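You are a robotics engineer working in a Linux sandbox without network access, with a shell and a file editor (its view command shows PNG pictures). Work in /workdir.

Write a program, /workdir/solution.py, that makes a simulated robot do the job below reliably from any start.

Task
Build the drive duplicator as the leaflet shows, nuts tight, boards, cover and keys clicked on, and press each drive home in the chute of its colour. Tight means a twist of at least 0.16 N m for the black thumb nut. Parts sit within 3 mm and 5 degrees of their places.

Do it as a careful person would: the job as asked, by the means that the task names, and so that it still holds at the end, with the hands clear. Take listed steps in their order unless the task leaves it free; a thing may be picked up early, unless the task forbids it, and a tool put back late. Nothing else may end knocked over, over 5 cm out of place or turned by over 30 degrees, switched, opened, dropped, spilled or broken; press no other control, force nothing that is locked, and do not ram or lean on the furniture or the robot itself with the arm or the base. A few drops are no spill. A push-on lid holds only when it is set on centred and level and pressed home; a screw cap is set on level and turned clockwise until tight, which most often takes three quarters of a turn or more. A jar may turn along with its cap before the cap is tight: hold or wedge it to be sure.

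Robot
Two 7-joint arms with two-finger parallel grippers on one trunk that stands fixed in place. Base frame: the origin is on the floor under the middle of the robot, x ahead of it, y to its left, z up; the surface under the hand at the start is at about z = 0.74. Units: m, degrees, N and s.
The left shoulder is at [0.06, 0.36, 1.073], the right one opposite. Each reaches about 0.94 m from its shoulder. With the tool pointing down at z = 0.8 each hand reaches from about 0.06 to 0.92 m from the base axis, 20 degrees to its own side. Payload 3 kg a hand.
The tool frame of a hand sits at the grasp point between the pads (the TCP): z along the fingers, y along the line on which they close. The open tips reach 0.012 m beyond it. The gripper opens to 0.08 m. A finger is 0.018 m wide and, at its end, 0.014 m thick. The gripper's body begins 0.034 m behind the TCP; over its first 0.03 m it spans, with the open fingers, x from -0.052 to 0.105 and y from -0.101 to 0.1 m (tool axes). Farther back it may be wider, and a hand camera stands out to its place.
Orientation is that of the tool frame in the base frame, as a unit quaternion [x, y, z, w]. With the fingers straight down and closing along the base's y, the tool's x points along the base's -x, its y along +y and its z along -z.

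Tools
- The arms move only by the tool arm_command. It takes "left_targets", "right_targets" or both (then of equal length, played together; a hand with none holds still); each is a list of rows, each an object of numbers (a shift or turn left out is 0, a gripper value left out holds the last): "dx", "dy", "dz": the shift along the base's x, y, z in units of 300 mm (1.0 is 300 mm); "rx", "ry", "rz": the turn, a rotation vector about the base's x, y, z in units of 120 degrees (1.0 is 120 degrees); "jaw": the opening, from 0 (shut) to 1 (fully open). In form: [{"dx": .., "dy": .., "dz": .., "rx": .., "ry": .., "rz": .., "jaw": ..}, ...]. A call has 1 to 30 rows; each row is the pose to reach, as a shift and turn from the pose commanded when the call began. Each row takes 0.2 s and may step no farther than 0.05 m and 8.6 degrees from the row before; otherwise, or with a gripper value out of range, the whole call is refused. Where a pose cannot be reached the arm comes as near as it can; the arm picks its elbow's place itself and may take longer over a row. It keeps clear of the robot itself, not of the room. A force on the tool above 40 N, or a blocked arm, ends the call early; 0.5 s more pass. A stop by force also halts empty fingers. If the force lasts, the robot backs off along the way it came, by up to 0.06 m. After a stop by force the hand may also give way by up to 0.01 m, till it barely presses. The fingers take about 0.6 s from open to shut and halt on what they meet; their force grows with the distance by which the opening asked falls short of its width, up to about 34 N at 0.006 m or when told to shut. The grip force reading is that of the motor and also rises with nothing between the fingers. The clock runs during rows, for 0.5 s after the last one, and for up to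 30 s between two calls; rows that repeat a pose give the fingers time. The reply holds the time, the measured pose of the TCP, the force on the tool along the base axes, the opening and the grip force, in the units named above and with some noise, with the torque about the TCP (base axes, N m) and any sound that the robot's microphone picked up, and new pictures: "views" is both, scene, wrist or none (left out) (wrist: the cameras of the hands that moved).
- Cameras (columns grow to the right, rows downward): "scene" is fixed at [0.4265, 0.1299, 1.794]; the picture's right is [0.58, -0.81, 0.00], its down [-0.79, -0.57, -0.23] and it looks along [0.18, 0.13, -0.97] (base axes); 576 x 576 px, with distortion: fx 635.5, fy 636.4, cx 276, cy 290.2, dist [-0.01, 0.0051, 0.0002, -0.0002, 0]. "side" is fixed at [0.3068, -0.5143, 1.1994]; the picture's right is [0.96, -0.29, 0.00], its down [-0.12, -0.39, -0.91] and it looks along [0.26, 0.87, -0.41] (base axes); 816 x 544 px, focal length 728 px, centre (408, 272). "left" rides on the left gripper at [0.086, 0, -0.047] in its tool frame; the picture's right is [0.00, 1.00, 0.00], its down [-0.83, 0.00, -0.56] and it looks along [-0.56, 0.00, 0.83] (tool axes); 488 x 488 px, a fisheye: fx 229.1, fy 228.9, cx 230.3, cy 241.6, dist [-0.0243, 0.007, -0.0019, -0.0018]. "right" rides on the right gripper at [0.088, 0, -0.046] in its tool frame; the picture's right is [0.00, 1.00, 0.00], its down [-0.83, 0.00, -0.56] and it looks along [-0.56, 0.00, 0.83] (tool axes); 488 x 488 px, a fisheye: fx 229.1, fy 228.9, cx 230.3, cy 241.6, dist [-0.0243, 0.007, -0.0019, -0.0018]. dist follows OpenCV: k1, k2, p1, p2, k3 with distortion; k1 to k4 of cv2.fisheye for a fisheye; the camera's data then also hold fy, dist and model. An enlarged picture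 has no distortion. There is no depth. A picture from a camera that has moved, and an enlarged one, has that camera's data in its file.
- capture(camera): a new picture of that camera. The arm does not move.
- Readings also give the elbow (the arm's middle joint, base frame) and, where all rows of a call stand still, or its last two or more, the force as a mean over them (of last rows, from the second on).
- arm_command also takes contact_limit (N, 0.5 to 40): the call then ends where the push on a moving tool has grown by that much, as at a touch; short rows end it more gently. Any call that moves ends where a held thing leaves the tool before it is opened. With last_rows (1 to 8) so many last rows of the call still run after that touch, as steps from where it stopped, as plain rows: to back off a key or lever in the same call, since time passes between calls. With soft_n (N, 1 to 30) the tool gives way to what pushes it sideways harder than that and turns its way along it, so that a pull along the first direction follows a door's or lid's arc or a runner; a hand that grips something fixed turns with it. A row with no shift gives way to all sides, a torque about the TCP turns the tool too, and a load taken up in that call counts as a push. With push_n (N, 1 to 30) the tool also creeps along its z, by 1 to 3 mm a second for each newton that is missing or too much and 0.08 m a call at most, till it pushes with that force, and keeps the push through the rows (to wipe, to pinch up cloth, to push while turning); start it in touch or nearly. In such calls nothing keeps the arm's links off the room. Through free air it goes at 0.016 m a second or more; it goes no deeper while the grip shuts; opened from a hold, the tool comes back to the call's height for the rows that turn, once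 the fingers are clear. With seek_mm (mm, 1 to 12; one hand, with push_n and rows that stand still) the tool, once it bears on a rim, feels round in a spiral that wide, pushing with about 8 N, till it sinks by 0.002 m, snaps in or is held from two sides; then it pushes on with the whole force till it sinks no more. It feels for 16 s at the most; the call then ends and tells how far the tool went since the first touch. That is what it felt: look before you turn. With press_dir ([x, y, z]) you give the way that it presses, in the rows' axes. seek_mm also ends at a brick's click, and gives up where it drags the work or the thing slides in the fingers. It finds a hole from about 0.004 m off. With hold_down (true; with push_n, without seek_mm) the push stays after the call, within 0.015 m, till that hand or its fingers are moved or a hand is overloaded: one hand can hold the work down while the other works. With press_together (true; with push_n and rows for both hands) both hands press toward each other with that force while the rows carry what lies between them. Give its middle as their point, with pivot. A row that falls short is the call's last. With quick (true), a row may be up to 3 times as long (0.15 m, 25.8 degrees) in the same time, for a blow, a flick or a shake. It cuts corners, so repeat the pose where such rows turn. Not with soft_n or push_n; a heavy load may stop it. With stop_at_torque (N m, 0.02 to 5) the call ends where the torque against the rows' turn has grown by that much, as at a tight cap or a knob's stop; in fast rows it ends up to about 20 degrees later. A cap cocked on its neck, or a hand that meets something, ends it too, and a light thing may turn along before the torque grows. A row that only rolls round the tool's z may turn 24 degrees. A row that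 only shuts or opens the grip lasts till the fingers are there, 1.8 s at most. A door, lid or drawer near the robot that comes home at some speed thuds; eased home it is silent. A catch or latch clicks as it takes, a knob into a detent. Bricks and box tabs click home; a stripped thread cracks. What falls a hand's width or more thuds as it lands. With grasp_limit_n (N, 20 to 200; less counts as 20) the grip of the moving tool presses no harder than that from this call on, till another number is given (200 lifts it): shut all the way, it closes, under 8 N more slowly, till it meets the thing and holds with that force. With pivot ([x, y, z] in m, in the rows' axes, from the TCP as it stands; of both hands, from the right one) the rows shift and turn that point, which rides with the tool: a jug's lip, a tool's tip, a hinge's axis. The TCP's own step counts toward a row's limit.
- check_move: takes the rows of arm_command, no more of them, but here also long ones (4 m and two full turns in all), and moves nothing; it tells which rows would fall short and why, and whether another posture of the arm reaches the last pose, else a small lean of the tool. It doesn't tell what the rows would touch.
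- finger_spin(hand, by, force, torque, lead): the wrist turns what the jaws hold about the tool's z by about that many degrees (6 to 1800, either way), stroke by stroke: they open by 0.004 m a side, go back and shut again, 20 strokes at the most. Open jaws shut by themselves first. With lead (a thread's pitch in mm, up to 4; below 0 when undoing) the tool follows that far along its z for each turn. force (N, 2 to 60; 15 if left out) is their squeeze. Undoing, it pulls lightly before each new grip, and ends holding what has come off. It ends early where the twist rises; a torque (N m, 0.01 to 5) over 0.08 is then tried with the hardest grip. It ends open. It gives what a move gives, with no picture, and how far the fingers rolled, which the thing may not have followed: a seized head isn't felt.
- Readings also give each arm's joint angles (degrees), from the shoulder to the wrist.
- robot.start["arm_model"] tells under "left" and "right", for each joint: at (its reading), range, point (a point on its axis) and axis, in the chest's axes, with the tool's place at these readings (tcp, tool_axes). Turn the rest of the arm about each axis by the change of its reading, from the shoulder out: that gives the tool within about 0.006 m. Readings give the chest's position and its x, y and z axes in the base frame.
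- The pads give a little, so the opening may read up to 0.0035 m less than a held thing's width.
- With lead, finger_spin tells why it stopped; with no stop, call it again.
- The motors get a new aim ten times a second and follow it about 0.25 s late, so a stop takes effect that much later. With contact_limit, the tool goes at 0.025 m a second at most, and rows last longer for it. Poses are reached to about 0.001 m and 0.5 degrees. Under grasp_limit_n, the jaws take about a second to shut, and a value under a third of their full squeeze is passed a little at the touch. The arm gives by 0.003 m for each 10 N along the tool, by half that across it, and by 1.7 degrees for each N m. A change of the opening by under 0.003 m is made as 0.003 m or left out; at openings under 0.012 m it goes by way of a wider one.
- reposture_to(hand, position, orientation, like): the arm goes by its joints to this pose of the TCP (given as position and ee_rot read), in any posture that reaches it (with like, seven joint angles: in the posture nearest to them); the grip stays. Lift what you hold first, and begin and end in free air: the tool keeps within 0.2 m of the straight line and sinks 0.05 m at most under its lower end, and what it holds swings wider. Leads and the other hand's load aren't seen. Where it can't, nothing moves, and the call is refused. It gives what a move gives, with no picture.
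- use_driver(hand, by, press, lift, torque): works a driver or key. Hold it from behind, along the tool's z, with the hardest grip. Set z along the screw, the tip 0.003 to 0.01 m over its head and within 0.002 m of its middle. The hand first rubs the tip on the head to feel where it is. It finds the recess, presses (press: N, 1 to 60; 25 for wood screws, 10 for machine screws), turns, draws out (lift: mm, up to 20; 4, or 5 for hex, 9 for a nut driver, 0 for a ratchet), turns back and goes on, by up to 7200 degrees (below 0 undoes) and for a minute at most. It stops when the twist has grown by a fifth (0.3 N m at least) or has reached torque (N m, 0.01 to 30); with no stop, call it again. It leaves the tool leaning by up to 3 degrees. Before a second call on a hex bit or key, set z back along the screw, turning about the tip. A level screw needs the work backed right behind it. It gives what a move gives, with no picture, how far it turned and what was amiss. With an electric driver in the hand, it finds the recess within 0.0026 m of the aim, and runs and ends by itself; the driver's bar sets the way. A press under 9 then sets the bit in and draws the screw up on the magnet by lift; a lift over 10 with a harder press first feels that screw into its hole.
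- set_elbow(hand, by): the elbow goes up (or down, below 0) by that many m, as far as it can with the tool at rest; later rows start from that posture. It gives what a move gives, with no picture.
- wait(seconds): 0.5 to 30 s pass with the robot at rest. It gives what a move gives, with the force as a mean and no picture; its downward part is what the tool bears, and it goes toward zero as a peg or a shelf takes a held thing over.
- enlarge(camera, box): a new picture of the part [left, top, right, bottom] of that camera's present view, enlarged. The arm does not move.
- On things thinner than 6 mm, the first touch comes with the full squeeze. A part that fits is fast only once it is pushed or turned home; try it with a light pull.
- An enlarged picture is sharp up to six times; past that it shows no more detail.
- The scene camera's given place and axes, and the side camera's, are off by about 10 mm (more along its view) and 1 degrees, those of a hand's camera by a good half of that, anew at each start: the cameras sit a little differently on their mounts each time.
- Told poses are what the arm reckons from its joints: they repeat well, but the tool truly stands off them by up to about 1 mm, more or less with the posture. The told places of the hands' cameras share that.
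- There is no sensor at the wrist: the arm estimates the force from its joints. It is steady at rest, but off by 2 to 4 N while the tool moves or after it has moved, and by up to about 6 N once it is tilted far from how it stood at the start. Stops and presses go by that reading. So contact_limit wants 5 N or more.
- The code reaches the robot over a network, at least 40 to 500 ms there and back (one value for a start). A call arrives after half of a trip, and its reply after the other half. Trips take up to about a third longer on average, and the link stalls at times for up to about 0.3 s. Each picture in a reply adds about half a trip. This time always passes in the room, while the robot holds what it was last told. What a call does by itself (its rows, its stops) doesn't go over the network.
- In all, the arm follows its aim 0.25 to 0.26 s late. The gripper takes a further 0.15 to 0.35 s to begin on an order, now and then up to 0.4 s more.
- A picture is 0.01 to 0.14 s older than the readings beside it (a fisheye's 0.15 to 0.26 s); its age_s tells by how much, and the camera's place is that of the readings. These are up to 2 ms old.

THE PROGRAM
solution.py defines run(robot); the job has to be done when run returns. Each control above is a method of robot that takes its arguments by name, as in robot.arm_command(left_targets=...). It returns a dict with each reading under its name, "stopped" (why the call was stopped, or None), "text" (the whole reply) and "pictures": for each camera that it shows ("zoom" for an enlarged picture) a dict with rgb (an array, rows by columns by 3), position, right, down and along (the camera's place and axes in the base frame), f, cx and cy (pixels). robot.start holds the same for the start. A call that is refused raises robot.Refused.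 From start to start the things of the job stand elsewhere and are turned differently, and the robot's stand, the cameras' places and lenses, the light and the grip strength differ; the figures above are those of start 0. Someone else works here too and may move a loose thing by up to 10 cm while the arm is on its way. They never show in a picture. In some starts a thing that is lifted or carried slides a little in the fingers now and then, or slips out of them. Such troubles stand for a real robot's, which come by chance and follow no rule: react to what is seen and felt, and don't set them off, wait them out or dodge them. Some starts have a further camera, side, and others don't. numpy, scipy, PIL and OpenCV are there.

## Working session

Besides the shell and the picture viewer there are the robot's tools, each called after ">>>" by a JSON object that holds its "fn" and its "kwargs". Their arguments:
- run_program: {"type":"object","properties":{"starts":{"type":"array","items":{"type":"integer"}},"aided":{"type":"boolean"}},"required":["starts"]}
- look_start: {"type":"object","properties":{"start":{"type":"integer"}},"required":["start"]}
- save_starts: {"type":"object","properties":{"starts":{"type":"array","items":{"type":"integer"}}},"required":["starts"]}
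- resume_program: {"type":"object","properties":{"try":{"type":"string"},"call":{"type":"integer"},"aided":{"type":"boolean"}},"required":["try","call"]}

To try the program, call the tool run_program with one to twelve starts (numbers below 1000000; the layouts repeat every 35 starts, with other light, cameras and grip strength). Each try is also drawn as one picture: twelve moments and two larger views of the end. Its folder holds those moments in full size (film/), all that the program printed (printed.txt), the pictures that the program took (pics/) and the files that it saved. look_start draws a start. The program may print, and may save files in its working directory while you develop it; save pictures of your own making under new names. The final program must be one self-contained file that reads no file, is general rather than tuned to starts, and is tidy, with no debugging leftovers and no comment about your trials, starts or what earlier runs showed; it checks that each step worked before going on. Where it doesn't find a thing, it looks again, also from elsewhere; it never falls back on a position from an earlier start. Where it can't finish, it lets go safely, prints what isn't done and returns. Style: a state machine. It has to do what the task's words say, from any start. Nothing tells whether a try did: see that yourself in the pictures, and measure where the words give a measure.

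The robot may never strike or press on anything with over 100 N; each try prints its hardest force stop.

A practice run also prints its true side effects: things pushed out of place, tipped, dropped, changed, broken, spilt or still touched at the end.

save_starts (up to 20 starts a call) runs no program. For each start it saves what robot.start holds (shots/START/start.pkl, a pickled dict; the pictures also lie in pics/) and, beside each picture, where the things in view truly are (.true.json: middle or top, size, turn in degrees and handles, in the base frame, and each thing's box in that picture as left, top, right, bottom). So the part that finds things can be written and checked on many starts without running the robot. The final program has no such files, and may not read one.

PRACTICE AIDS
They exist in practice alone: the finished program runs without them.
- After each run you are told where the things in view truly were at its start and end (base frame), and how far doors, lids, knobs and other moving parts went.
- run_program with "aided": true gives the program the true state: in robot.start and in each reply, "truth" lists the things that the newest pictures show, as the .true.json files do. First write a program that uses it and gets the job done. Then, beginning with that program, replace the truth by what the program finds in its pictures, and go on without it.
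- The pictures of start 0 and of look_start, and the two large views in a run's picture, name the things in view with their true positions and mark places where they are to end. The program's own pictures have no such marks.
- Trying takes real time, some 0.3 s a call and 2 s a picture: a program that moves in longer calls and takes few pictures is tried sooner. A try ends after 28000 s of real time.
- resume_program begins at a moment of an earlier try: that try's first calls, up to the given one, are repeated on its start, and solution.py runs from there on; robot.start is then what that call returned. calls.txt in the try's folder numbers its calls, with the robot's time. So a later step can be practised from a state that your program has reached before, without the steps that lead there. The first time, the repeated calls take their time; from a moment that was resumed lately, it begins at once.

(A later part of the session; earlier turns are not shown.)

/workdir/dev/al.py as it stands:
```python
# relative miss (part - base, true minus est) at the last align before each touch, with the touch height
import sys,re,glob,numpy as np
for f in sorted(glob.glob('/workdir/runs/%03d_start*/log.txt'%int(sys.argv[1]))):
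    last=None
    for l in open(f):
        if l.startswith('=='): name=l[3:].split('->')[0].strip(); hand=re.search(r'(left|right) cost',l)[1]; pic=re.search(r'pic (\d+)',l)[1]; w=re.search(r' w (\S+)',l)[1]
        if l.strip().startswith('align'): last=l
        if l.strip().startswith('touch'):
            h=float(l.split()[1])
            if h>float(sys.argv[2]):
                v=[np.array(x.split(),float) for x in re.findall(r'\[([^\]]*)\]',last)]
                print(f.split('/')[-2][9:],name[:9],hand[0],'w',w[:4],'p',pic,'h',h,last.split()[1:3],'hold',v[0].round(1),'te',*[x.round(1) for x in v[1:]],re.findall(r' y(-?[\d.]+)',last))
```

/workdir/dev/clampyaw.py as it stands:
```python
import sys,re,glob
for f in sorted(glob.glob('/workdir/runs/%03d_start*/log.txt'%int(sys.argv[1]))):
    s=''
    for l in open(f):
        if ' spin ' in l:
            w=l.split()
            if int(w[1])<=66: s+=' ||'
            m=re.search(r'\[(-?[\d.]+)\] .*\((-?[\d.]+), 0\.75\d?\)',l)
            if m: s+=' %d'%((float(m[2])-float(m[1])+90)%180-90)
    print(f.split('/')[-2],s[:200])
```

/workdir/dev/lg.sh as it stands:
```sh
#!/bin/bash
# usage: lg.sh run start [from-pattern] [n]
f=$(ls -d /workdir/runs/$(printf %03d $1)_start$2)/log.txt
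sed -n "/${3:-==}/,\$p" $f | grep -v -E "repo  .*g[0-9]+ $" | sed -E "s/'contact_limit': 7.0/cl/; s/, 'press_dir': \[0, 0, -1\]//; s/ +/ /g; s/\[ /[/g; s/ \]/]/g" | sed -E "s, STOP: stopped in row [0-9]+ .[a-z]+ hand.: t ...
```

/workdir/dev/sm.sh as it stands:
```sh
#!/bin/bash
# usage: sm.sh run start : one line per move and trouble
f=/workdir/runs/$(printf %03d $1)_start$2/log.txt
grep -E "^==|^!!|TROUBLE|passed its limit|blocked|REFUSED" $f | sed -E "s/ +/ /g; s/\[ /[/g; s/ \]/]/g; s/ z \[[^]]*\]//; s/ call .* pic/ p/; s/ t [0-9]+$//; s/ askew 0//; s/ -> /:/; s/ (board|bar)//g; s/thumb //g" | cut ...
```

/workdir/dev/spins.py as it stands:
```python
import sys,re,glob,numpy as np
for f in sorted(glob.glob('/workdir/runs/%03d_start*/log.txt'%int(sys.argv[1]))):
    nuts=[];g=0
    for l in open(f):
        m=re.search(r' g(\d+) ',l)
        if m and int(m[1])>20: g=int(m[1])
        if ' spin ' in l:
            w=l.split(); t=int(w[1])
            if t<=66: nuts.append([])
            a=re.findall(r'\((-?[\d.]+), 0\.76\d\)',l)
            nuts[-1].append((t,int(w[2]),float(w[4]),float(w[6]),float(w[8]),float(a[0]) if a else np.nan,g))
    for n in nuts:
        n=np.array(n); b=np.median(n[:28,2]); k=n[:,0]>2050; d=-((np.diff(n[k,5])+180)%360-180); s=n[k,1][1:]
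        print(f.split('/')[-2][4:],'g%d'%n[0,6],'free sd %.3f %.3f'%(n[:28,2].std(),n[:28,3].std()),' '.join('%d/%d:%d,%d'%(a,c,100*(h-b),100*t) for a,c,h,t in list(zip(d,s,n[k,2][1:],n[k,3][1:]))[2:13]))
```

>>> {"fn": "run_program", "kwargs": {"starts": [9,10,11,12,13,14,15], "aided": true}}

```text
start 9: the program ran to its end; ended at 1058 s after 729 calls; force stops 0; side effects: none; picture: runs/022_start9/film.png
truly, at the start (base frame, m): duplicator base middle [0.656, 0.122, 0.759], turned -86.0 degrees; orange drive chute middle [0.798, 0.053, 0.766], turned -99.0 degrees; teal drive chute middle [0.874, 0.092, 0.766], turned -87.0 degrees; clamp bar middle [0.878, 0.284, 0.747], turned -150.0 degrees; clamp bar middle [0.463, 0.195, 0.747], turned 123.0 degrees; connector board middle [0.524, -0.016, 0.747], turned -96.0 degrees; target drive middle [0.768, -0.153, 0.817], turned -93.0 degrees; connector board middle [0.627, -0.122, 0.747], turned -81.0 degrees; source drive middle [0.82, -0.156, 0.817], turned -93.0 degrees; black thumb nut middle [0.595, -0.028, 0.746], turned 19.0 degrees; black thumb nut middle [0.701, -0.071, 0.746], turned -98.0 degrees; switch board middle [0.598, 0.454, 0.751], turned 81.0 degrees; display module middle [0.607, 0.355, 0.748], turned -6.0 degrees; switch cover middle [0.779, 0.236, 0.748], turned -88.0 degrees; white key cap middle [0.733, 0.341, 0.746], turned 93.0 degrees; red key cap middle [0.539, 0.201, 0.746], turned -61.0 degrees
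truly, at the end (base frame, m): duplicator base middle [0.655, 0.122, 0.759], turned -86.0 degrees; orange drive chute middle [0.66, 0.122, 0.776], turned 94.0 degrees; teal drive chute middle [0.704, 0.125, 0.776], turned -86.0 degrees; clamp bar middle [0.676, 0.211, 0.758], turned 90.0 degrees; clamp bar middle [0.688, 0.036, 0.758], turned 89.0 degrees; connector board middle [0.66, 0.122, 0.757], turned -86.0 degrees; target drive middle [0.768, -0.153, 0.817], turned -93.0 degrees; connector board middle [0.704, 0.125, 0.757], turned -87.0 degrees; source drive middle [0.82, -0.156, 0.817], turned -93.0 degrees; black thumb nut middle [0.676, 0.211, 0.772], turned -151.0 degrees; black thumb nut middle [0.688, 0.036, 0.772], turned 111.0 degrees; switch board middle [0.598, 0.454, 0.751], turned 81.0 degrees; display module middle [0.607, 0.355, 0.748], turned -6.0 degrees; switch cover middle [0.779, 0.236, 0.748], turned -88.0 degrees; white key cap middle [0.733, 0.341, 0.746], turned 93.0 degrees; red key cap middle [0.539, 0.201, 0.746], turned -61.0 degrees
Stopped: the right thumb nut did not come tight
Not done: right thumb nut, switch board, display, cover, white key, red key, yellow key, teal drive, orange drive

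start 10: the program ran to its end; ended at 1432 s after 1137 calls; force stops 1, the hardest at 65 N; side effects: none; picture: runs/022_start10/film.png
truly, at the start (base frame, m): duplicator base middle [0.669, 0.14, 0.759], turned -90.0 degrees; orange drive chute middle [0.824, 0.12, 0.766], turned -90.0 degrees; teal drive chute middle [0.918, 0.171, 0.766], turned -84.0 degrees; clamp bar middle [0.808, 0.292, 0.747], turned -24.0 degrees; clamp bar middle [0.659, 0.515, 0.747], turned -117.0 degrees; connector board middle [0.622, -0.046, 0.747], turned 0.0 degrees; target drive middle [0.863, -0.058, 0.817], turned -102.0 degrees; connector board middle [0.533, -0.028, 0.747], turned -67.0 degrees; source drive middle [0.914, -0.069, 0.817], turned -102.0 degrees; black thumb nut middle [0.747, -0.048, 0.746], turned -34.0 degrees; black thumb nut middle [0.519, 0.097, 0.746], turned 123.0 degrees; switch board middle [0.648, 0.408, 0.751], turned 38.0 degrees; display module middle [0.74, 0.321, 0.748], turned 21.0 degrees; switch cover middle [0.861, 0.377, 0.748], turned 4.0 degrees; white key cap middle [0.686, 0.317, 0.746], turned -10.0 degrees; red key cap middle [0.637, 0.265, 0.746], turned -180.0 degrees
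truly, at the end (base frame, m): duplicator base middle [0.667, 0.141, 0.759], turned -90.0 degrees; orange drive chute middle [0.671, 0.141, 0.776], turned -90.0 degrees; teal drive chute middle [0.715, 0.141, 0.776], turned -90.0 degrees; clamp bar middle [0.692, 0.229, 0.758], turned -91.0 degrees; clamp bar middle [0.694, 0.053, 0.758], turned 89.0 degrees; connector board middle [0.716, 0.141, 0.757], turned -90.0 degrees; target drive middle [0.671, 0.141, 0.832], turned -90.0 degrees; connector board middle [0.671, 0.141, 0.757], turned -90.0 degrees; source drive middle [0.715, 0.142, 0.833], turned -90.0 degrees; black thumb nut middle [0.694, 0.053, 0.772], turned 85.0 degrees; black thumb nut middle [0.693, 0.229, 0.772], turned -94.0 degrees; switch board middle [0.62, 0.141, 0.761], turned -90.0 degrees; display module middle [0.619, 0.175, 0.767], turned -90.0 degrees; switch cover middle [0.62, 0.141, 0.758], turned -90.0 degrees; white key cap middle [0.62, 0.139, 0.773], turned -84.0 degrees; red key cap middle [0.62, 0.115, 0.773], turned 166.0 degrees

start 11: the program ran to its end; ended at 1522 s after 1173 calls; force stops 0; side effects: none; picture: runs/022_start11/film.png
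truly, at the start (base frame, m): duplicator base middle [0.666, 0.106, 0.759], turned -95.0 degrees; orange drive chute middle [0.812, 0.119, 0.766], turned -91.0 degrees; teal drive chute middle [0.871, 0.101, 0.766], turned -90.0 degrees; clamp bar middle [0.767, 0.28, 0.747], turned 162.0 degrees; clamp bar middle [0.535, 0.187, 0.747], turned 36.0 degrees; connector board middle [0.489, 0.075, 0.747], turned -87.0 degrees; target drive middle [0.803, -0.146, 0.817], turned -90.0 degrees; connector board middle [0.592, -0.134, 0.747], turned -151.0 degrees; source drive middle [0.855, -0.146, 0.817], turned -90.0 degrees; black thumb nut middle [0.616, -0.032, 0.746], turned 3.0 degrees; black thumb nut middle [0.682, -0.122, 0.746], turned -130.0 degrees; switch board middle [0.432, 0.249, 0.751], turned 135.0 degrees; display module middle [0.803, 0.369, 0.748], turned 138.0 degrees; switch cover middle [0.663, 0.322, 0.748], turned -87.0 degrees; white key cap middle [0.723, 0.497, 0.746], turned -86.0 degrees; red key cap middle [0.722, 0.293, 0.746], turned -31.0 degrees
truly, at the end (base frame, m): duplicator base middle [0.666, 0.106, 0.759], turned -95.0 degrees; orange drive chute middle [0.671, 0.105, 0.776], turned -95.0 degrees; teal drive chute middle [0.715, 0.101, 0.776], turned -95.0 degrees; clamp bar middle [0.7, 0.19, 0.758], turned 83.0 degrees; clamp bar middle [0.685, 0.015, 0.758], turned 83.0 degrees; connector board middle [0.671, 0.105, 0.757], turned -95.0 degrees; target drive middle [0.671, 0.105, 0.832], turned -95.0 degrees; connector board middle [0.715, 0.102, 0.757], turned -94.0 degrees; source drive middle [0.715, 0.102, 0.832], turned -95.0 degrees; black thumb nut middle [0.7, 0.191, 0.772], turned 10.0 degrees; black thumb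 nut middle [0.686, 0.016, 0.772], turned -67.0 degrees; switch board middle [0.619, 0.11, 0.761], turned -95.0 degrees; display module middle [0.622, 0.143, 0.767], turned 86.0 degrees; switch cover middle [0.619, 0.11, 0.758], turned -95.0 degrees; white key cap middle [0.619, 0.108, 0.773], turned 172.0 degrees; red key cap middle [0.617, 0.084, 0.773], turned -40.0 degrees

start 12: the program ran to its end; ended at 1102 s after 718 calls; force stops 0; side effects: none; picture: runs/022_start12/film.png
truly, at the start (base frame, m): duplicator base middle [0.656, 0.01, 0.759], turned 0.0 degrees; orange drive chute middle [0.802, 0.104, 0.766], turned -92.0 degrees; teal drive chute middle [0.874, 0.12, 0.766], turned -96.0 degrees; clamp bar middle [0.823, 0.437, 0.747], turned 134.0 degrees; clamp bar middle [0.503, 0.188, 0.747], turned -24.0 degrees; connector board middle [0.401, -0.037, 0.747], turned -63.0 degrees; target drive middle [0.818, -0.116, 0.817], turned -88.0 degrees; connector board middle [0.712, -0.134, 0.747], turned 153.0 degrees; source drive middle [0.87, -0.114, 0.817], turned -88.0 degrees; black thumb nut middle [0.558, -0.123, 0.746], turned -58.0 degrees; black thumb nut middle [0.783, -0.256, 0.746], turned -18.0 degrees; switch board middle [0.518, 0.311, 0.751], turned 83.0 degrees; display module middle [0.737, 0.178, 0.748], turned 173.0 degrees; switch cover middle [0.752, 0.293, 0.748], turned 28.0 degrees; white key cap middle [0.636, 0.162, 0.746], turned 172.0 degrees; red key cap middle [0.857, 0.313, 0.746], turned -28.0 degrees
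truly, at the end (base frame, m): duplicator base middle [0.655, 0.009, 0.759], turned 0.0 degrees; orange drive chute middle [0.656, 0.014, 0.776], turned -180.0 degrees; teal drive chute middle [0.656, 0.059, 0.776], turned 0.0 degrees; clamp bar middle [0.743, 0.036, 0.758], turned -3.0 degrees; clamp bar middle [0.567, 0.036, 0.758], turned -173.0 degrees; connector board middle [0.655, 0.058, 0.757], turned 0.0 degrees; target drive middle [0.818, -0.116, 0.817], turned -88.0 degrees; connector board middle [0.655, 0.014, 0.757], turned 0.0 degrees; source drive middle [0.87, -0.114, 0.817], turned -88.0 degrees; black thumb nut middle [0.567, 0.036, 0.772], turned 148.0 degrees; black thumb nut middle [0.743, 0.036, 0.772], turned 86.0 degrees; switch board middle [0.518, 0.311, 0.751], turned 83.0 degrees; display module middle [0.737, 0.178, 0.748], turned 173.0 degrees; switch cover middle [0.752, 0.293, 0.748], turned 28.0 degrees; white key cap middle [0.636, 0.162, 0.746], turned 172.0 degrees; red key cap middle [0.857, 0.313, 0.746], turned -28.0 degrees
Stopped: the right thumb nut did not come tight
Not done: right thumb nut, switch board, display, cover, white key, red key, yellow key, teal drive, orange drive

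start 13: the program ran to its end; ended at 510 s after 533 calls; force stops 0; side effects: none; picture: runs/022_start13/film.png
truly, at the start (base frame, m): duplicator base middle [0.63, 0.149, 0.759], turned -87.0 degrees; orange drive chute middle [0.763, 0.108, 0.766], turned -92.0 degrees; teal drive chute middle [0.824, 0.151, 0.766], turned -89.0 degrees; clamp bar middle [0.775, 0.366, 0.747], turned -15.0 degrees; clamp bar middle [0.654, 0.549, 0.747], turned 49.0 degrees; connector board middle [0.443, 0.004, 0.747], turned -8.0 degrees; target drive middle [0.722, -0.132, 0.817], turned -73.0 degrees; connector board middle [0.607, -0.12, 0.747], turned 18.0 degrees; source drive middle [0.772, -0.117, 0.817], turned -73.0 degrees; black thumb nut middle [0.526, -0.026, 0.746], turned -148.0 degrees; black thumb nut middle [0.515, 0.183, 0.746], turned 148.0 degrees; switch board middle [0.497, 0.406, 0.751], turned -114.0 degrees; display module middle [0.72, 0.338, 0.748], turned -83.0 degrees; switch cover middle [0.605, 0.418, 0.748], turned -78.0 degrees; white key cap middle [0.45, 0.243, 0.746], turned -99.0 degrees; red key cap middle [0.446, 0.168, 0.746], turned 160.0 degrees
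truly, at the end (base frame, m): duplicator base middle [0.63, 0.149, 0.759], turned -87.0 degrees; orange drive chute middle [0.635, 0.15, 0.776], turned -86.0 degrees; teal drive chute middle [0.679, 0.152, 0.776], turned -87.0 degrees; clamp bar middle [0.652, 0.238, 0.758], turned -86.0 degrees; clamp bar middle [0.654, 0.549, 0.747], turned 49.0 degrees; connector board middle [0.635, 0.15, 0.757], turned -87.0 degrees; target drive middle [0.722, -0.132, 0.817], turned -73.0 degrees; connector board middle [0.679, 0.152, 0.757], turned -86.0 degrees; source drive middle [0.772, -0.117, 0.817], turned -73.0 degrees; black thumb nut middle [0.526, -0.026, 0.746], turned -148.0 degrees; black thumb nut middle [0.515, 0.183, 0.746], turned 148.0 degrees; switch board middle [0.497, 0.406, 0.751], turned -114.0 degrees; display module middle [0.72, 0.338, 0.748], turned -83.0 degrees; switch cover middle [0.605, 0.418, 0.748], turned -78.0 degrees; white key cap middle [0.45, 0.243, 0.746], turned -99.0 degrees; red key cap middle [0.446, 0.168, 0.746], turned 160.0 degrees
Stopped: no way was found to fit the right clamp bar
Not done: right clamp bar, left thumb nut, right thumb nut, switch board, display, cover, white key, red key, yellow key, teal drive, orange drive

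start 14: the program ran to its end; ended at 1108 s after 699 calls; force stops 0; side effects: none; picture: runs/022_start14/film.png
truly, at the start (base frame, m): duplicator base middle [0.66, 0.167, 0.759], turned -81.0 degrees; orange drive chute middle [0.813, 0.217, 0.766], turned -89.0 degrees; teal drive chute middle [0.871, 0.202, 0.766], turned -90.0 degrees; clamp bar middle [0.85, 0.374, 0.747], turned 72.0 degrees; clamp bar middle [0.661, 0.566, 0.747], turned 152.0 degrees; connector board middle [0.503, -0.035, 0.747], turned -22.0 degrees; target drive middle [0.798, -0.035, 0.817], turned -82.0 degrees; connector board middle [0.609, -0.013, 0.747], turned 128.0 degrees; source drive middle [0.85, -0.027, 0.817], turned -82.0 degrees; black thumb nut middle [0.517, 0.136, 0.746], turned 155.0 degrees; black thumb nut middle [0.682, -0.059, 0.746], turned -167.0 degrees; switch board middle [0.461, 0.262, 0.751], turned -162.0 degrees; display module middle [0.526, 0.375, 0.748], turned 62.0 degrees; switch cover middle [0.642, 0.371, 0.748], turned -128.0 degrees; white key cap middle [0.723, 0.423, 0.746], turned 32.0 degrees; red key cap middle [0.515, 0.465, 0.746], turned -106.0 degrees
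truly, at the end (base frame, m): duplicator base middle [0.66, 0.167, 0.759], turned -81.0 degrees; orange drive chute middle [0.664, 0.168, 0.776], turned -81.0 degrees; teal drive chute middle [0.708, 0.174, 0.776], turned -81.0 degrees; clamp bar middle [0.672, 0.258, 0.758], turned -84.0 degrees; clamp bar middle [0.701, 0.085, 0.758], turned -84.0 degrees; connector board middle [0.665, 0.168, 0.757], turned -81.0 degrees; target drive middle [0.798, -0.035, 0.817], turned -82.0 degrees; connector board middle [0.708, 0.175, 0.757], turned -81.0 degrees; source drive middle [0.85, -0.027, 0.817], turned -82.0 degrees; black thumb nut middle [0.672, 0.258, 0.772], turned 43.0 degrees; black thumb nut middle [0.701, 0.084, 0.772], turned 168.0 degrees; switch board middle [0.461, 0.262, 0.751], turned -162.0 degrees; display module middle [0.526, 0.375, 0.748], turned 62.0 degrees; switch cover middle [0.642, 0.371, 0.748], turned -128.0 degrees; white key cap middle [0.723, 0.423, 0.746], turned 32.0 degrees; red key cap middle [0.515, 0.465, 0.746], turned -106.0 degrees
Stopped: the right thumb nut did not come tight
Not done: right thumb nut, switch board, display, cover, white key, red key, yellow key, teal drive, orange drive

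start 15: the program ran to its end; ended at 959 s after 660 calls; force stops 0; side effects: none; picture: runs/022_start15/film.png
truly, at the start (base frame, m): duplicator base middle [0.523, 0.097, 0.759], turned -60.0 degrees; orange drive chute middle [0.801, 0.165, 0.766], turned -81.0 degrees; teal drive chute middle [0.868, 0.097, 0.766], turned -90.0 degrees; clamp bar middle [0.861, 0.314, 0.747], turned -109.0 degrees; clamp bar middle [0.519, 0.413, 0.747], turned -12.0 degrees; connector board middle [0.624, -0.102, 0.747], turned -92.0 degrees; target drive middle [0.722, -0.119, 0.817], turned -120.0 degrees; connector board middle [0.726, 0.16, 0.747], turned 104.0 degrees; source drive middle [0.767, -0.145, 0.817], turned -120.0 degrees; black thumb nut middle [0.697, -0.004, 0.746], turned -39.0 degrees; black thumb nut middle [0.788, 0.005, 0.746], turned 103.0 degrees; switch board middle [0.645, 0.336, 0.751], turned -127.0 degrees; display module middle [0.77, 0.495, 0.748], turned -37.0 degrees; switch cover middle [0.922, 0.412, 0.748], turned -41.0 degrees; white key cap middle [0.674, 0.139, 0.746], turned -44.0 degrees; red key cap middle [0.738, 0.321, 0.746], turned -152.0 degrees
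truly, at the end (base frame, m): duplicator base middle [0.523, 0.096, 0.759], turned -61.0 degrees; orange drive chute middle [0.528, 0.099, 0.776], turned -61.0 degrees; teal drive chute middle [0.567, 0.12, 0.776], turned 119.0 degrees; clamp bar middle [0.504, 0.187, 0.759], turned 120.0 degrees; clamp bar middle [0.59, 0.033, 0.758], turned -65.0 degrees; connector board middle [0.566, 0.12, 0.757], turned -61.0 degrees; target drive middle [0.722, -0.119, 0.817], turned -120.0 degrees; connector board middle [0.528, 0.099, 0.757], turned -60.0 degrees; source drive middle [0.767, -0.145, 0.817], turned -120.0 degrees; black thumb nut middle [0.59, 0.033, 0.772], turned -109.0 degrees; black thumb nut middle [0.788, 0.005, 0.746], turned 103.0 degrees; switch board middle [0.645, 0.336, 0.751], turned -127.0 degrees; display module middle [0.77, 0.495, 0.748], turned -37.0 degrees; switch cover middle [0.922, 0.412, 0.748], turned -41.0 degrees; white key cap middle [0.674, 0.139, 0.746], turned -44.0 degrees; red key cap middle [0.738, 0.321, 0.746], turned -152.0 degrees
Stopped: the right thumb nut did not come tight
Not done: left thumb nut, right thumb nut, switch board, display, cover, white key, red key, yellow key, teal drive, orange drive
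```

```bash
cd /workdir
python3 dev/spins.py 22 | cut -c1-230; for s in 9 12; do grep " spin " runs/022_start$s/log.txt | tail -23 | awk '{printf "%s:%s ", $2,$7}'; echo; done
```

```text
start10 g43 free sd 0.071 0.057 24/36:9,20 18/36:-6,6 11/36:40,23 1/36:20,16 1/36:27,23 0/36:32,33
start10 g43 free sd 0.079 0.037 
start11 g39 free sd 0.093 0.057 20/36:30,33 13/36:25,27
start11 g39 free sd 0.043 0.032 26/36:15,19 3/36:20,26 1/36:17,25
start12 g37 free sd 0.097 0.042 36/36:17,18 18/36:-2,27 18/36:8,24
start12 g36 free sd 0.094 0.044 24/36:39,32 2/36:3,2 0/36:3,13 1/36:24,24 0/36:10,5 0/36:41,26 1/36:13,19 0/36:13,8 0/36:30,13 0/36:23,19 1/36:21,9
start14 g39 free sd 0.066 0.041 20/36:6,7 12/36:45,30 7/36:11,15 1/36:21,17 1/36:1,-3 0/36:27,24 0/36:32,28 1/36:16,2 0/36:21,10 0/36:17,21 0/36:-15,-12
start14 g39 free sd 0.066 0.033 19/36:17,21 13/36:14,26 3/36:7,11 1/36:4,10 1/36:11,7 0/36:0,-2 0/36:8,16 0/36:12,12 1/36:-6,-1 0/36:0,2 0/36:-15,-1
start15 g42 free sd 0.088 0.100 35/36:5,9 16/36:41,28 2/36:-4,-5 0/36:0,3 1/36:34,52 0/36:6,-14 0/36:35,23 1/36:45,32 0/36:12,-11 0/36:40,13 1/36:31,20
start9 g35 free sd 0.058 0.037 31/36:21,27 2/36:15,15 1/36:26,18 0/36:4,11 0/36:-1,4 1/36:13,11 0/36:4,5 0/36:6,10 1/36:20,17 0/36:18,18 0/36:6,19
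start9 g35 free sd 0.051 0.054 19/36:28,9 9/36:12,20 1/36:25,27 0/36:9,-3 0/36:14,7 1/36:25,16 0/36:8,-1 0/36:42,38 0/36:7,4 1/36:-4,-6 0/36:35,31
2082:-0.060 2118:0.020 2154:0.010 2190:0.090 2226:0.200 2262:0.270 2298:-0.030 2334:0.070 2370:0.160 2406:-0.010 2442:0.380 2478:0.040 2514:-0.060 2550:0.310 2586:-0.060 2622:0.050 2658:0.220 2694:0.120 2730:-0.070 2766:0.330 2802:-0.160 2838:0.060 2874:0.390 
2082:-0.020 2118:0.020 2154:0.080 2190:0.320 2226:0.020 2262:0.130 2298:0.240 2334:0.050 2370:0.260 2406:0.190 2442:0.080 2478:0.130 2514:0.190 2550:0.090 2586:0.180 2622:0.030 2658:0.220 2694:0.160 2730:0.150 2766:0.200 2802:0.200 2838:0.110 2874:0.070 
```

```bash
cd /workdir && python3 dev/clampyaw.py 22; for s in 9 10 11 12 13 14 15; do echo "-- $s: $(dev/sm.sh 22 $s 200 | grep -E '!!|passed|blocked|REFUS' | cut -c1-170)"; done; python3 dev/al.py 22 2.5 | cut -c1-200
```

```text
022_start10  || 0 0 0 0 0 0 -1 -1 -1 -2 || -1 -1 -1 -1
022_start11  || -1 -1 -2 -1 -1 -2 || 0 0 -1 -1 -1 -1 -2
022_start12  || 6 6 6 7 8 8 8 || 0 0 0 0 -1 -1 -1 -1 -1 -2 -2 -2 -2 -2 -2 -2 -2 -3 -3 -3 -3 -3 -3 -3
022_start13 
022_start14  || 0 0 0 0 -1 -1 -1 -1 -1 -2 -2 -2 -2 -2 -2 -3 -3 -3 -3 -3 || 0 0 0 0 0 -1 -1 -1 -1 -1 -2 -2 -2 -2 -2 -2 -2 -2 -3 -4 -3 -3 -3 -3
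022_start15  || 0 0 0 0 0 -2 -1 -2 -1 -2 -2 -2 -2 -2 -3 -3 -3 -3 -3 -3 -4 -4 -4 -4
022_start9  || 1 0 0 0 0 0 -1 -1 -1 -1 -2 -2 -2 -2 -2 -2 -3 -3 -3 -3 -3 || -1 -1 -1 -1 -2 -2 -2 -2 -3 -3 -3 -3 -3 -3 -4 -4 -4 -4 -4 -4 -4 -4 -5 -5
-- 9: !! TROUBLE in sight : the connector is not where it was
!! after recover: [('connector', [457, -40, 747], -98.0, 0), ('connector', [627, -122, 747], -81.0, 0)] missing []
!! TROUBLE in tighten : the right nut did not come tight
!! after recover: [('black nut', [676, 211, 772], -151.0, 0), ('black nut', [688, 36, 772], 111.0, 0)] missing []
-- 10:  #663 946.2 l repo [619.9 206.7 809.3] F [4.5 1.7 3.2] w38.6 g43 stopped (left hand): the force on the tool passed its limit at 65 N (the readings are from after the stop
!! TROUBLE in carry : the left arm stopped on its way: stopped (left hand): the force on the tool passed its limit at 65 N (the readings are from after the stop); the com
!! after recover: [('switch cover', [618, 138, 854], -90.0, 0), ('switch cover', [619, 201, 1045], 160.0, 10), ('switch cover', [528, 147, 1045], 160.0, 10), ('switch cov
!! TROUBLE in choose : no way was found to fit the yellow key
!! after recover: [] missing []
-- 11: !! TROUBLE in carry : the right arm stopped on its way: stopped (right hand): the held thing left the tool; the commanded pose is now the measured one
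!! after recover: [('switch', [507, 183, 751], 17.0, 0)] missing []
!! TROUBLE in carry : the left arm stopped on its way: stopped (left hand): the held thing left the tool; the commanded pose is now the measured one
 #998 1355.4 l repo [328. 158. 1127.6] F [0.1 -0.9 -0.3] w0.0 g31 the left forearm leant on something, up to 20 N | stopped (left hand): the arm was blocked; the commande
!! TROUBLE in recover : the left arm stopped on its way: stopped (left hand): the arm was blocked; the commanded pose is now the measured one
!! after recover: [('source drive', [391, -106, 813], 46.0, 0)] missing []
!! after recover: [('source drive', [391, -106, 813], 46.0, 0)] missing []
-- 12: !! TROUBLE in carry : the left arm stopped on its way: stopped (left hand): the held thing left the tool; the commanded pose is now the measured one
!! after recover: [('connector', [450, -39, 747], -48.0, 0), ('connector', [712, -134, 747], 153.0, 0)] missing []
!! TROUBLE in tighten : the right nut did not come tight
!! after recover: [('black nut', [567, 36, 772], 148.0, 0), ('black nut', [743, 36, 772], 86.0, 0)] missing []
-- 13: !! TROUBLE in choose : no way was found to fit the right clamp
!! after recover: [] missing []
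!! TROUBLE in choose : no way was found to fit the right clamp
!! after recover: [] missing []
!! TROUBLE in choose : no way was found to fit the right clamp
!! after recover: [] missing []
!! TROUBLE in choose : no way was found to fit the right clamp
!! after recover: [] missing []
!! TROUBLE in choose : no way was found to fit the right clamp
!! after recover: [] missing []
!! TROUBLE in choose : no way was found to fit the right clamp
!! after recover: [] missing []
!! TROUBLE in choose : no way was found to fit the right clamp
!! after recover: [] missing []
!! TROUBLE in choose : no way was found to fit the right clamp
!! after recover: [] missing []
-- 14: !! TROUBLE in tighten : the right nut did not come tight
!! after recover: [('black nut', [672, 258, 772], 43.0, 0), ('black nut', [701, 84, 772], 168.0, 0)] missing []
-- 15: !! TROUBLE in pick : the fingers did not get hold of the connector
!! after recover: [('connector', [624, -102, 747], -92.0, 0), ('connector', [701, 234, 747], 104.0, 0)] missing []
 #399 514.0 l repo [313.7 217.5 1017.8] F [-0.2 -1.4 0.6] w30.0 g0 the left forearm leant on something, up to 13 N | stopped (left hand): the arm was blocked; the command
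!! TROUBLE in sight : the left arm stopped on its way: stopped (left hand): the arm was blocked; the commanded pose is now the measured one
!! after recover: [('clamp', [369, 62, 747], 60.0, 0), ('clamp', [590, 33, 758], -61.0, 0)] missing []
!! TROUBLE in tighten : the right nut did not come tight
!! after recover: [('black nut', [590, 33, 772], -109.0, 0), ('black nut', [788, 5, 746], 103.0, 0)] missing []
10 connector l w 26.0 p 109 h 3.08 ['0.73', '0.69'] hold [-0.1  0.3 -0.3  0.  -0.3  0.1] te [-0.8  1.2 -0.2] [-1.   0.5 -0.4] ['0.0', '-0.4']
10 connector l w 26.0 p 120 h 3.73 ['0.75', '0.67'] hold [ 0.   0.4  0.   0.4  0.2 -0.4] te [-0.9  0.2 -1.3] [-1.2  0.4 -0.1] ['0.5', '0.1']
10 clamp bar l w 64.0 p 157 h 29.46 ['0.76', '0.70'] hold [-0.   0.2  0.   0.6  0.1  0.2] te [-0.8 -0.1 -1. ] [-0.5  1.   0.5] ['0.5', '0.3']
10 clamp bar l w 64.0 p 157 h 6.35 ['0.75', '0.74'] hold [-0.1  0.2 -0.1  0.6  0.2  0.2] te [-1.1 -0.1 -1. ] [-0.4  0.9  0.4] ['0.5', '0.6']
11 connector l w 26.0 p 114 h 3.85 ['0.77', '0.81'] hold [ 0.5  0.4 -0.2  0.1  4.4  0.2] te [-1.3  0.5 -1.6] [-1.1  2.3 -1.4] ['-0.2', '-0.1']
11 orange ch l w 4.00 p 128 h 7.66 ['0.84', '0.79'] hold [ 0.2  0.5  0.   0.2 -0.   0.2] te [-0.9  2.  -1.2] [-0.7  2.5 -1.2] ['0.2', '-0.1']
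11 teal chut l w 4.00 p 140 h 6.46 ['0.78', '0.70'] hold [ 0.4 -0.4  0.6 -0.1  1.  -0.1] te [-3.7  1.  -1.9] [-0.2  0.6 -1.8] ['-0.6', '-0.2']
11 teal chut l w 4.00 p 140 h 6.79 ['0.78', '0.69'] hold [ 0.6 -0.7  0.3 -0.1 -0.   0.2] te [-3.   1.8 -2. ] [-0.2  0.8 -1.6] ['-0.3', '-0.2']
11 display l w 18.0 p 230 h 2.91 ['0.91', '0.75'] hold [-0.6  0.4  2.8  0.   0.3  0.4] te [-1.2  2.3 -1. ] [-0.4  2.9 -0.6] ['-0.0', '-0.2']
11 cover l w 39.0 p 244 h 6.48 ['0.94', '0.81'] hold [-0.3  0.4 -0.2  0.4 -0.1 -0. ] te [-1.3  1.7 -1.6] [-0.3  2.7 -1. ] ['-0.3', '-0.2']
11 orange dr r w 26.0 p 312 h 36.01 ['0.80', '0.71'] hold [ 0.2 -0.2 -0.4 -0.2 -0.7 -0.3] te [-0.8 -0.  -2.2] [-0.8  0.2 -0.2] ['0.2', '-0.5']
11 teal driv l w 26.0 p 408 h 16.97 ['0.70', '0.75'] hold [ 2.8 -0.5  1.4  0.6 17.4 -0.1] te [ -0.6 -13.6 -14.1] [0.7 2.  0.1] ['0.2', '0.1']
11 teal driv l w 26.0 p 408 h 3.91 ['0.70', '0.75'] hold [ 0.2 -0.8  1.7  0.8 19.5  0.5] te [ -0.3  -0.7 -11.5] [-0.3  1.6 -1.5] ['0.4', '-0.0']
12 connector l w 26.0 p 125 h 4.57 ['0.73', '0.74'] hold [-0.4  0.3 -0.5  0.2  0.5  0.2] te [ 0.7 -0.7 -1. ] [ 0.2 -0.6 -0. ] ['0.4', '0.6']
12 thumb nut r w 23.5 p 200 h 5.93 ['0.87', '0.80'] hold [ 0.2  0.2  0.2 -0.3 -0.5 -0. ] te [-0.9 -0.6 -0.4] [ 0.3 -1.2 -0.8] ['0.0', '0.2']
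13 teal chut l w 4.00 p 138 h 9.06 ['0.77', '0.62'] hold [-1.4  0.2 -0.1 -0.1  2.4  0.3] te [-0.2 -0.4 -1.9] [-0.5 -0.2 -0.7] ['0.6', '-0.3']
9 thumb nut r w 23.5 p 195 h 5.97 ['0.81', '0.81'] hold [-0.4  0.1 -0.6 -0.2 -0.4 -0. ] te [-0.6  0.  -0.8] [-1.1  1.4 -0.8] ['0.0', '-0.2']
```

```bash
cd /workdir && grep -H -B3 "left the tool" runs/022_start*/log.txt | grep -v TROUBLE | sed -E "s/runs.0//; s/.log.txt//; s/ +/ /g; s/stopped.*//; s/\{.*\}//; s/F \[[^]]*\]//" | cut -c1-100; echo; grep -H -B4 -A1 -E "#(663|998|399) .*(leant|passed)" runs/022_start*/log.txt | grep -v TROUBLE | sed -E "s/runs.0//; s/.log.txt//; s/ +/ /g; s/\{.*\}//" | cut -c1-150
```

```text
22_start11- #602 871.3 r arm_  [415.7 269.4 768.4]  w62.8 g0 
22_start11- #603 873.2 r arm_ [415.7 269.4 768.5]  w51.6 g39 
22_start11- #604 874.2 r arm_ [415.4 268.9 823.2]  w51.6 g39 
22_start11: #605 878.0 r repo [548.5 172.5 801.6]  w9.6 g0 
--
22_start11- #991 1345.3 l arm_  [389.9 -97.5 880. ]  w36.0 g0 
22_start11- #992 1346.6 l arm_ [390. -97.6 880.1]  w26.0 g39 
22_start11- #993 1347.6 l arm_ [390. -97.4 934.1]  w26.0 g39 
22_start11: #994 1349.0 l repo [ 394. -103.7 1022. ]  w0.0 g30 heard: thud | 
--
22_start12- #180 200.9 l arm_  [402.1 -37.7 755.1]  w35.8 g0 
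22_start12- #181 202.4 l arm_ [402.1 -37.7 755.2]  w25.3 g37 
22_start12- #182 203.4 l arm_ [402.4 -38.4 810.5]  w25.3 g37 
22_start12: #183 204.9 l repo [471.6 -39.1 803.2]  w0.0 g29 

22_start10- #659 936.4 l repo [791.6 372.1 869.8] F [-2.4 -0.4 -3.2] w38.6 g43 
22_start10- #660 939.8 l repo [734.1 316.8 870.2] F [-1.3 -1.8 -1.5] w38.6 g43 
22_start10- #661 942.2 l repo [681.9 279. 857.4] F [ 2. -1.1 -1.1] w38.6 g43 
22_start10- #662 945.0 l repo [619.1 207.9 869.8] F [ 3.9 0.6 -1.7] w38.6 g43 
22_start10: #663 946.2 l repo [619.9 206.7 809.3] F [4.5 1.7 3.2] w38.6 g43 stopped (left hand): the force on the tool passed its limit at 65 N (the r
--
22_start11- #993 1347.6 l arm_ [390. -97.4 934.1] F [ 0.5 -0.7 -6.8] w26.0 g39 
22_start11- #994 1349.0 l repo [ 394. -103.7 1022. ] F [-0.2 -2.4 -0.4] w0.0 g30 heard: thud | stopped (left hand): the held thing left the tool; the 
22_start11- #997 1353.5 l repo [ 322.2 138.1 1118.7] F [-0.1 -2. -0.2] w0.0 g30 
22_start11: #998 1355.4 l repo [ 328. 158. 1127.6] F [ 0.1 -0.9 -0.3] w0.0 g31 the left forearm leant on something, up to 20 N | stopped (left hand): 
--
22_start15- #396 507.9 l arm_ [370.9 61.1 760.9] F [-0.4 0.5 0.3] w30.0 g0 
22_start15- #397 509.1 l arm_ [371.6 60.8 764.7] F [-0.6 -0.1 0.3] w30.0 g0 
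22_start15- #398 510.3 l arm_ [371.5 61.2 819.6] F [-1. -1. -0.7] w30.0 g0 
22_start15-== clamp bar -> left clamp bar right cost 2.04 w 64.00 at [ 0. 0. 19.] z [ 0. 0. -1.] askew 0 call 398 pic 193 t 564
22_start15: #399 514.0 l repo [ 313.7 217.5 1017.8] F [-0.2 -1.4 0.6] w30.0 g0 the left forearm leant on something, up to 13 N | stopped (left hand): 
```

```bash
cd /workdir && dev/lg.sh 22 12 "== clamp" 75 170 | grep -v -E "^ +#.*(g0 |g3[0-9] )$" | grep -v spin | head -34; dev/sm.sh 22 10 | sed -n '12,16p'; dev/lg.sh 22 10 "== cover -> cover" 12 170
```

```text
== clamp bar -> left clamp bar right cost 2.02 w 64.00 at [0. 0. 19.] z [0. 0. -1.] askew 0 call 369 pic 187 t 515
 sight 0.91 0.94 te [-1.3 -1.5 0.1] y0.1 foot0.0
 level te [-1.6 -1.4 -0.4] y0.1 foot0.0 inB [-153. 178. 0.] y-24.0
 align 0.88 0.80 [0.08 0.23 0.24 -0.04 0.47 0.18] te [0.2 -1. -0.7] y0.3 foot48.0 base te [0.5 -1. -1.] y0.3 foot0.0
 #387 440.3 r arm_ {cl} [567.9 38.1 770.] F [-0.5 -0.7 1.8] w63.7 g38 CONTACT
 touch -0.39 te [0.2 -1.3 -0.3] y-0.2 foot11.0 inB [-88. 27. 11.] y179.0
 inspect 0.93 [-1.29 -0.33 0.57 -2.2 2.1 -1.69] te [0.7 -1.6 -1.2] y1.0 foot11.0 inB [-88. 27. 11.] y179.0
== clamp bar -> right clamp bar left cost 2.10 w 64.00 at [0. 0. 19.] z [0. 0. -1.] askew 0 call 395 pic 194 t 544
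 sight 0.95 0.91 te [-0.3 0.8 0.2] y-0.3 foot0.0
 level te [-0.2 0.6 -0.] y-0.3 foot0.0 inB [167. 427. 0.] y134.0
 align 0.84 0.56 [0.04 0.22 0.12 -0.22 0.23 -0.07] te [1.4 1.5 -0.5] y0.2 foot49.0 base te [0.8 0.9 -1.] y0.6 foot0.0
 #415 480.3 l arm_ {cl} [745.2 36.3 770.2] F [0.7 0.9 1.4] w63.7 g37 CONTACT
 touch -0.19 te [-0.3 0. -0.6] y-0.4 foot11.0 inB [89. 26. 11.] y-1.0
 inspect 0.88 [-0.81 0.1 0.59 -0.68 -0.7 -1.17] te [1.9 0.7 -0.1] y0.7 foot11.0 inB [89. 26. 11.] y-1.0
== thumb nut -> left thumb nut right cost 0.28 w 23.50 at [0. 0. 14.] z [0. 0. -1.] askew 0 call 422 pic 200 t 576
 sight 0.93 0.66 te [-1.1 -0.7 -1.] y0.0 foot0.0
 level te [-1.2 -1.1 -0.4] y0.0 foot0.0 inB [-98. -133. 0.] y-58.0
 align 0.87 0.80 [0.22 0.23 0.23 -0.28 -0.46 -0.] te [-0.9 -0.6 -0.4] y0.0 foot48.0 base te [0.3 -1.2 -0.8] y0.2 foot0.0
 #441 516.9 r arm_ {cl} [568.3 38.2 792.5] F [0.6 0.1 1.7] w22.6 g37 CONTACT
 touch 5.93 te [-0.8 -1.1 -0.7] y0.0 foot38.0 inB [-89. 27. 38.] y-134.0
 #443 535.7 r arm_ {'push_n': 10, 'seek_mm': 4} [567.7 36. 785.7] F [-5.1 -5.4 13.9] w22.6 g37 the right tool went since the first touch: [-0.001, -0.0021, -0.0006]
 seek -1.28 te [-0.6 -1.2 0.5] y0.0 foot32.0 inB [-88. 26. 32.] y-134.0
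 #663 946.2 l repo [619.9 206.7 809.3] F [4.5 1.7 3.2] w38.6 g43 stopped (left hand): the force on the tool pa
!! TROUBLE in carry : the left arm stopped on its way: stopped (left hand): the force on the tool passed its l
!! after recover: [('switch cover', [618, 138, 854], -90.0, 0), ('switch cover', [619, 201, 1045], 160.0, 10),
== cover:cover right cost 8.03 w 39.00 at [68. 0. 16.] p 298
== white key:white key left cost 0.72 w 15.00 at [0. 0. 14.] p 310
== cover -> cover left cost 7.93 w 39.00 at [-68. 0. 16.] z [0.5 -0. -0.87] askew 0 call 650 pic 215 t 1080
 #653 928.7 l arm_ [793.1 370.3 811.6] F [-3.3 -0.6 -0.8] w49.0 g0 
 sight 0.78 0.78 te [0.4 1.4 -0.4] y-0.4 foot0.0
 level te [0.4 1.4 -0.4] y-0.4 foot0.0 inB [-236. 195. 0.] y94.0
 #655 929.7 l arm_ [792.3 371.1 802.8] F [-1.4 1.4 0.] w49.0 g0 
 #656 932.1 l arm_ {cl} [792. 371.8 756.6] F [-1. -1. -1.5] w49.0 g0 
 #657 934.0 l arm_ [792.1 371.8 756.6] F [-1. -1. -1.6] w38.6 g43 
 #658 935.1 l arm_ [791.7 371.9 811.5] F [-2.1 1.2 -0.7] w38.6 g43 
 #663 946.2 l repo [619.9 206.7 809.3] F [4.5 1.7 3.2] w38.6 g43 stopped (left hand): the force on the tool passed its limit at 65 N (the readings are from after the stop
!! TROUBLE in carry : the left arm stopped on its way: stopped (left hand): the force on the tool passed its limit at 65 N (the readings are from after the stop); the com
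 #665 948.3 l arm_ [618.6 206.6 863.2] F [3.6 0.8 -3.] w38.6 g43 
 #731 989.9 r arm_ [499. -9.8 1066.1] F [0.8 -0.7 -0.5] w79.9 g0 
```

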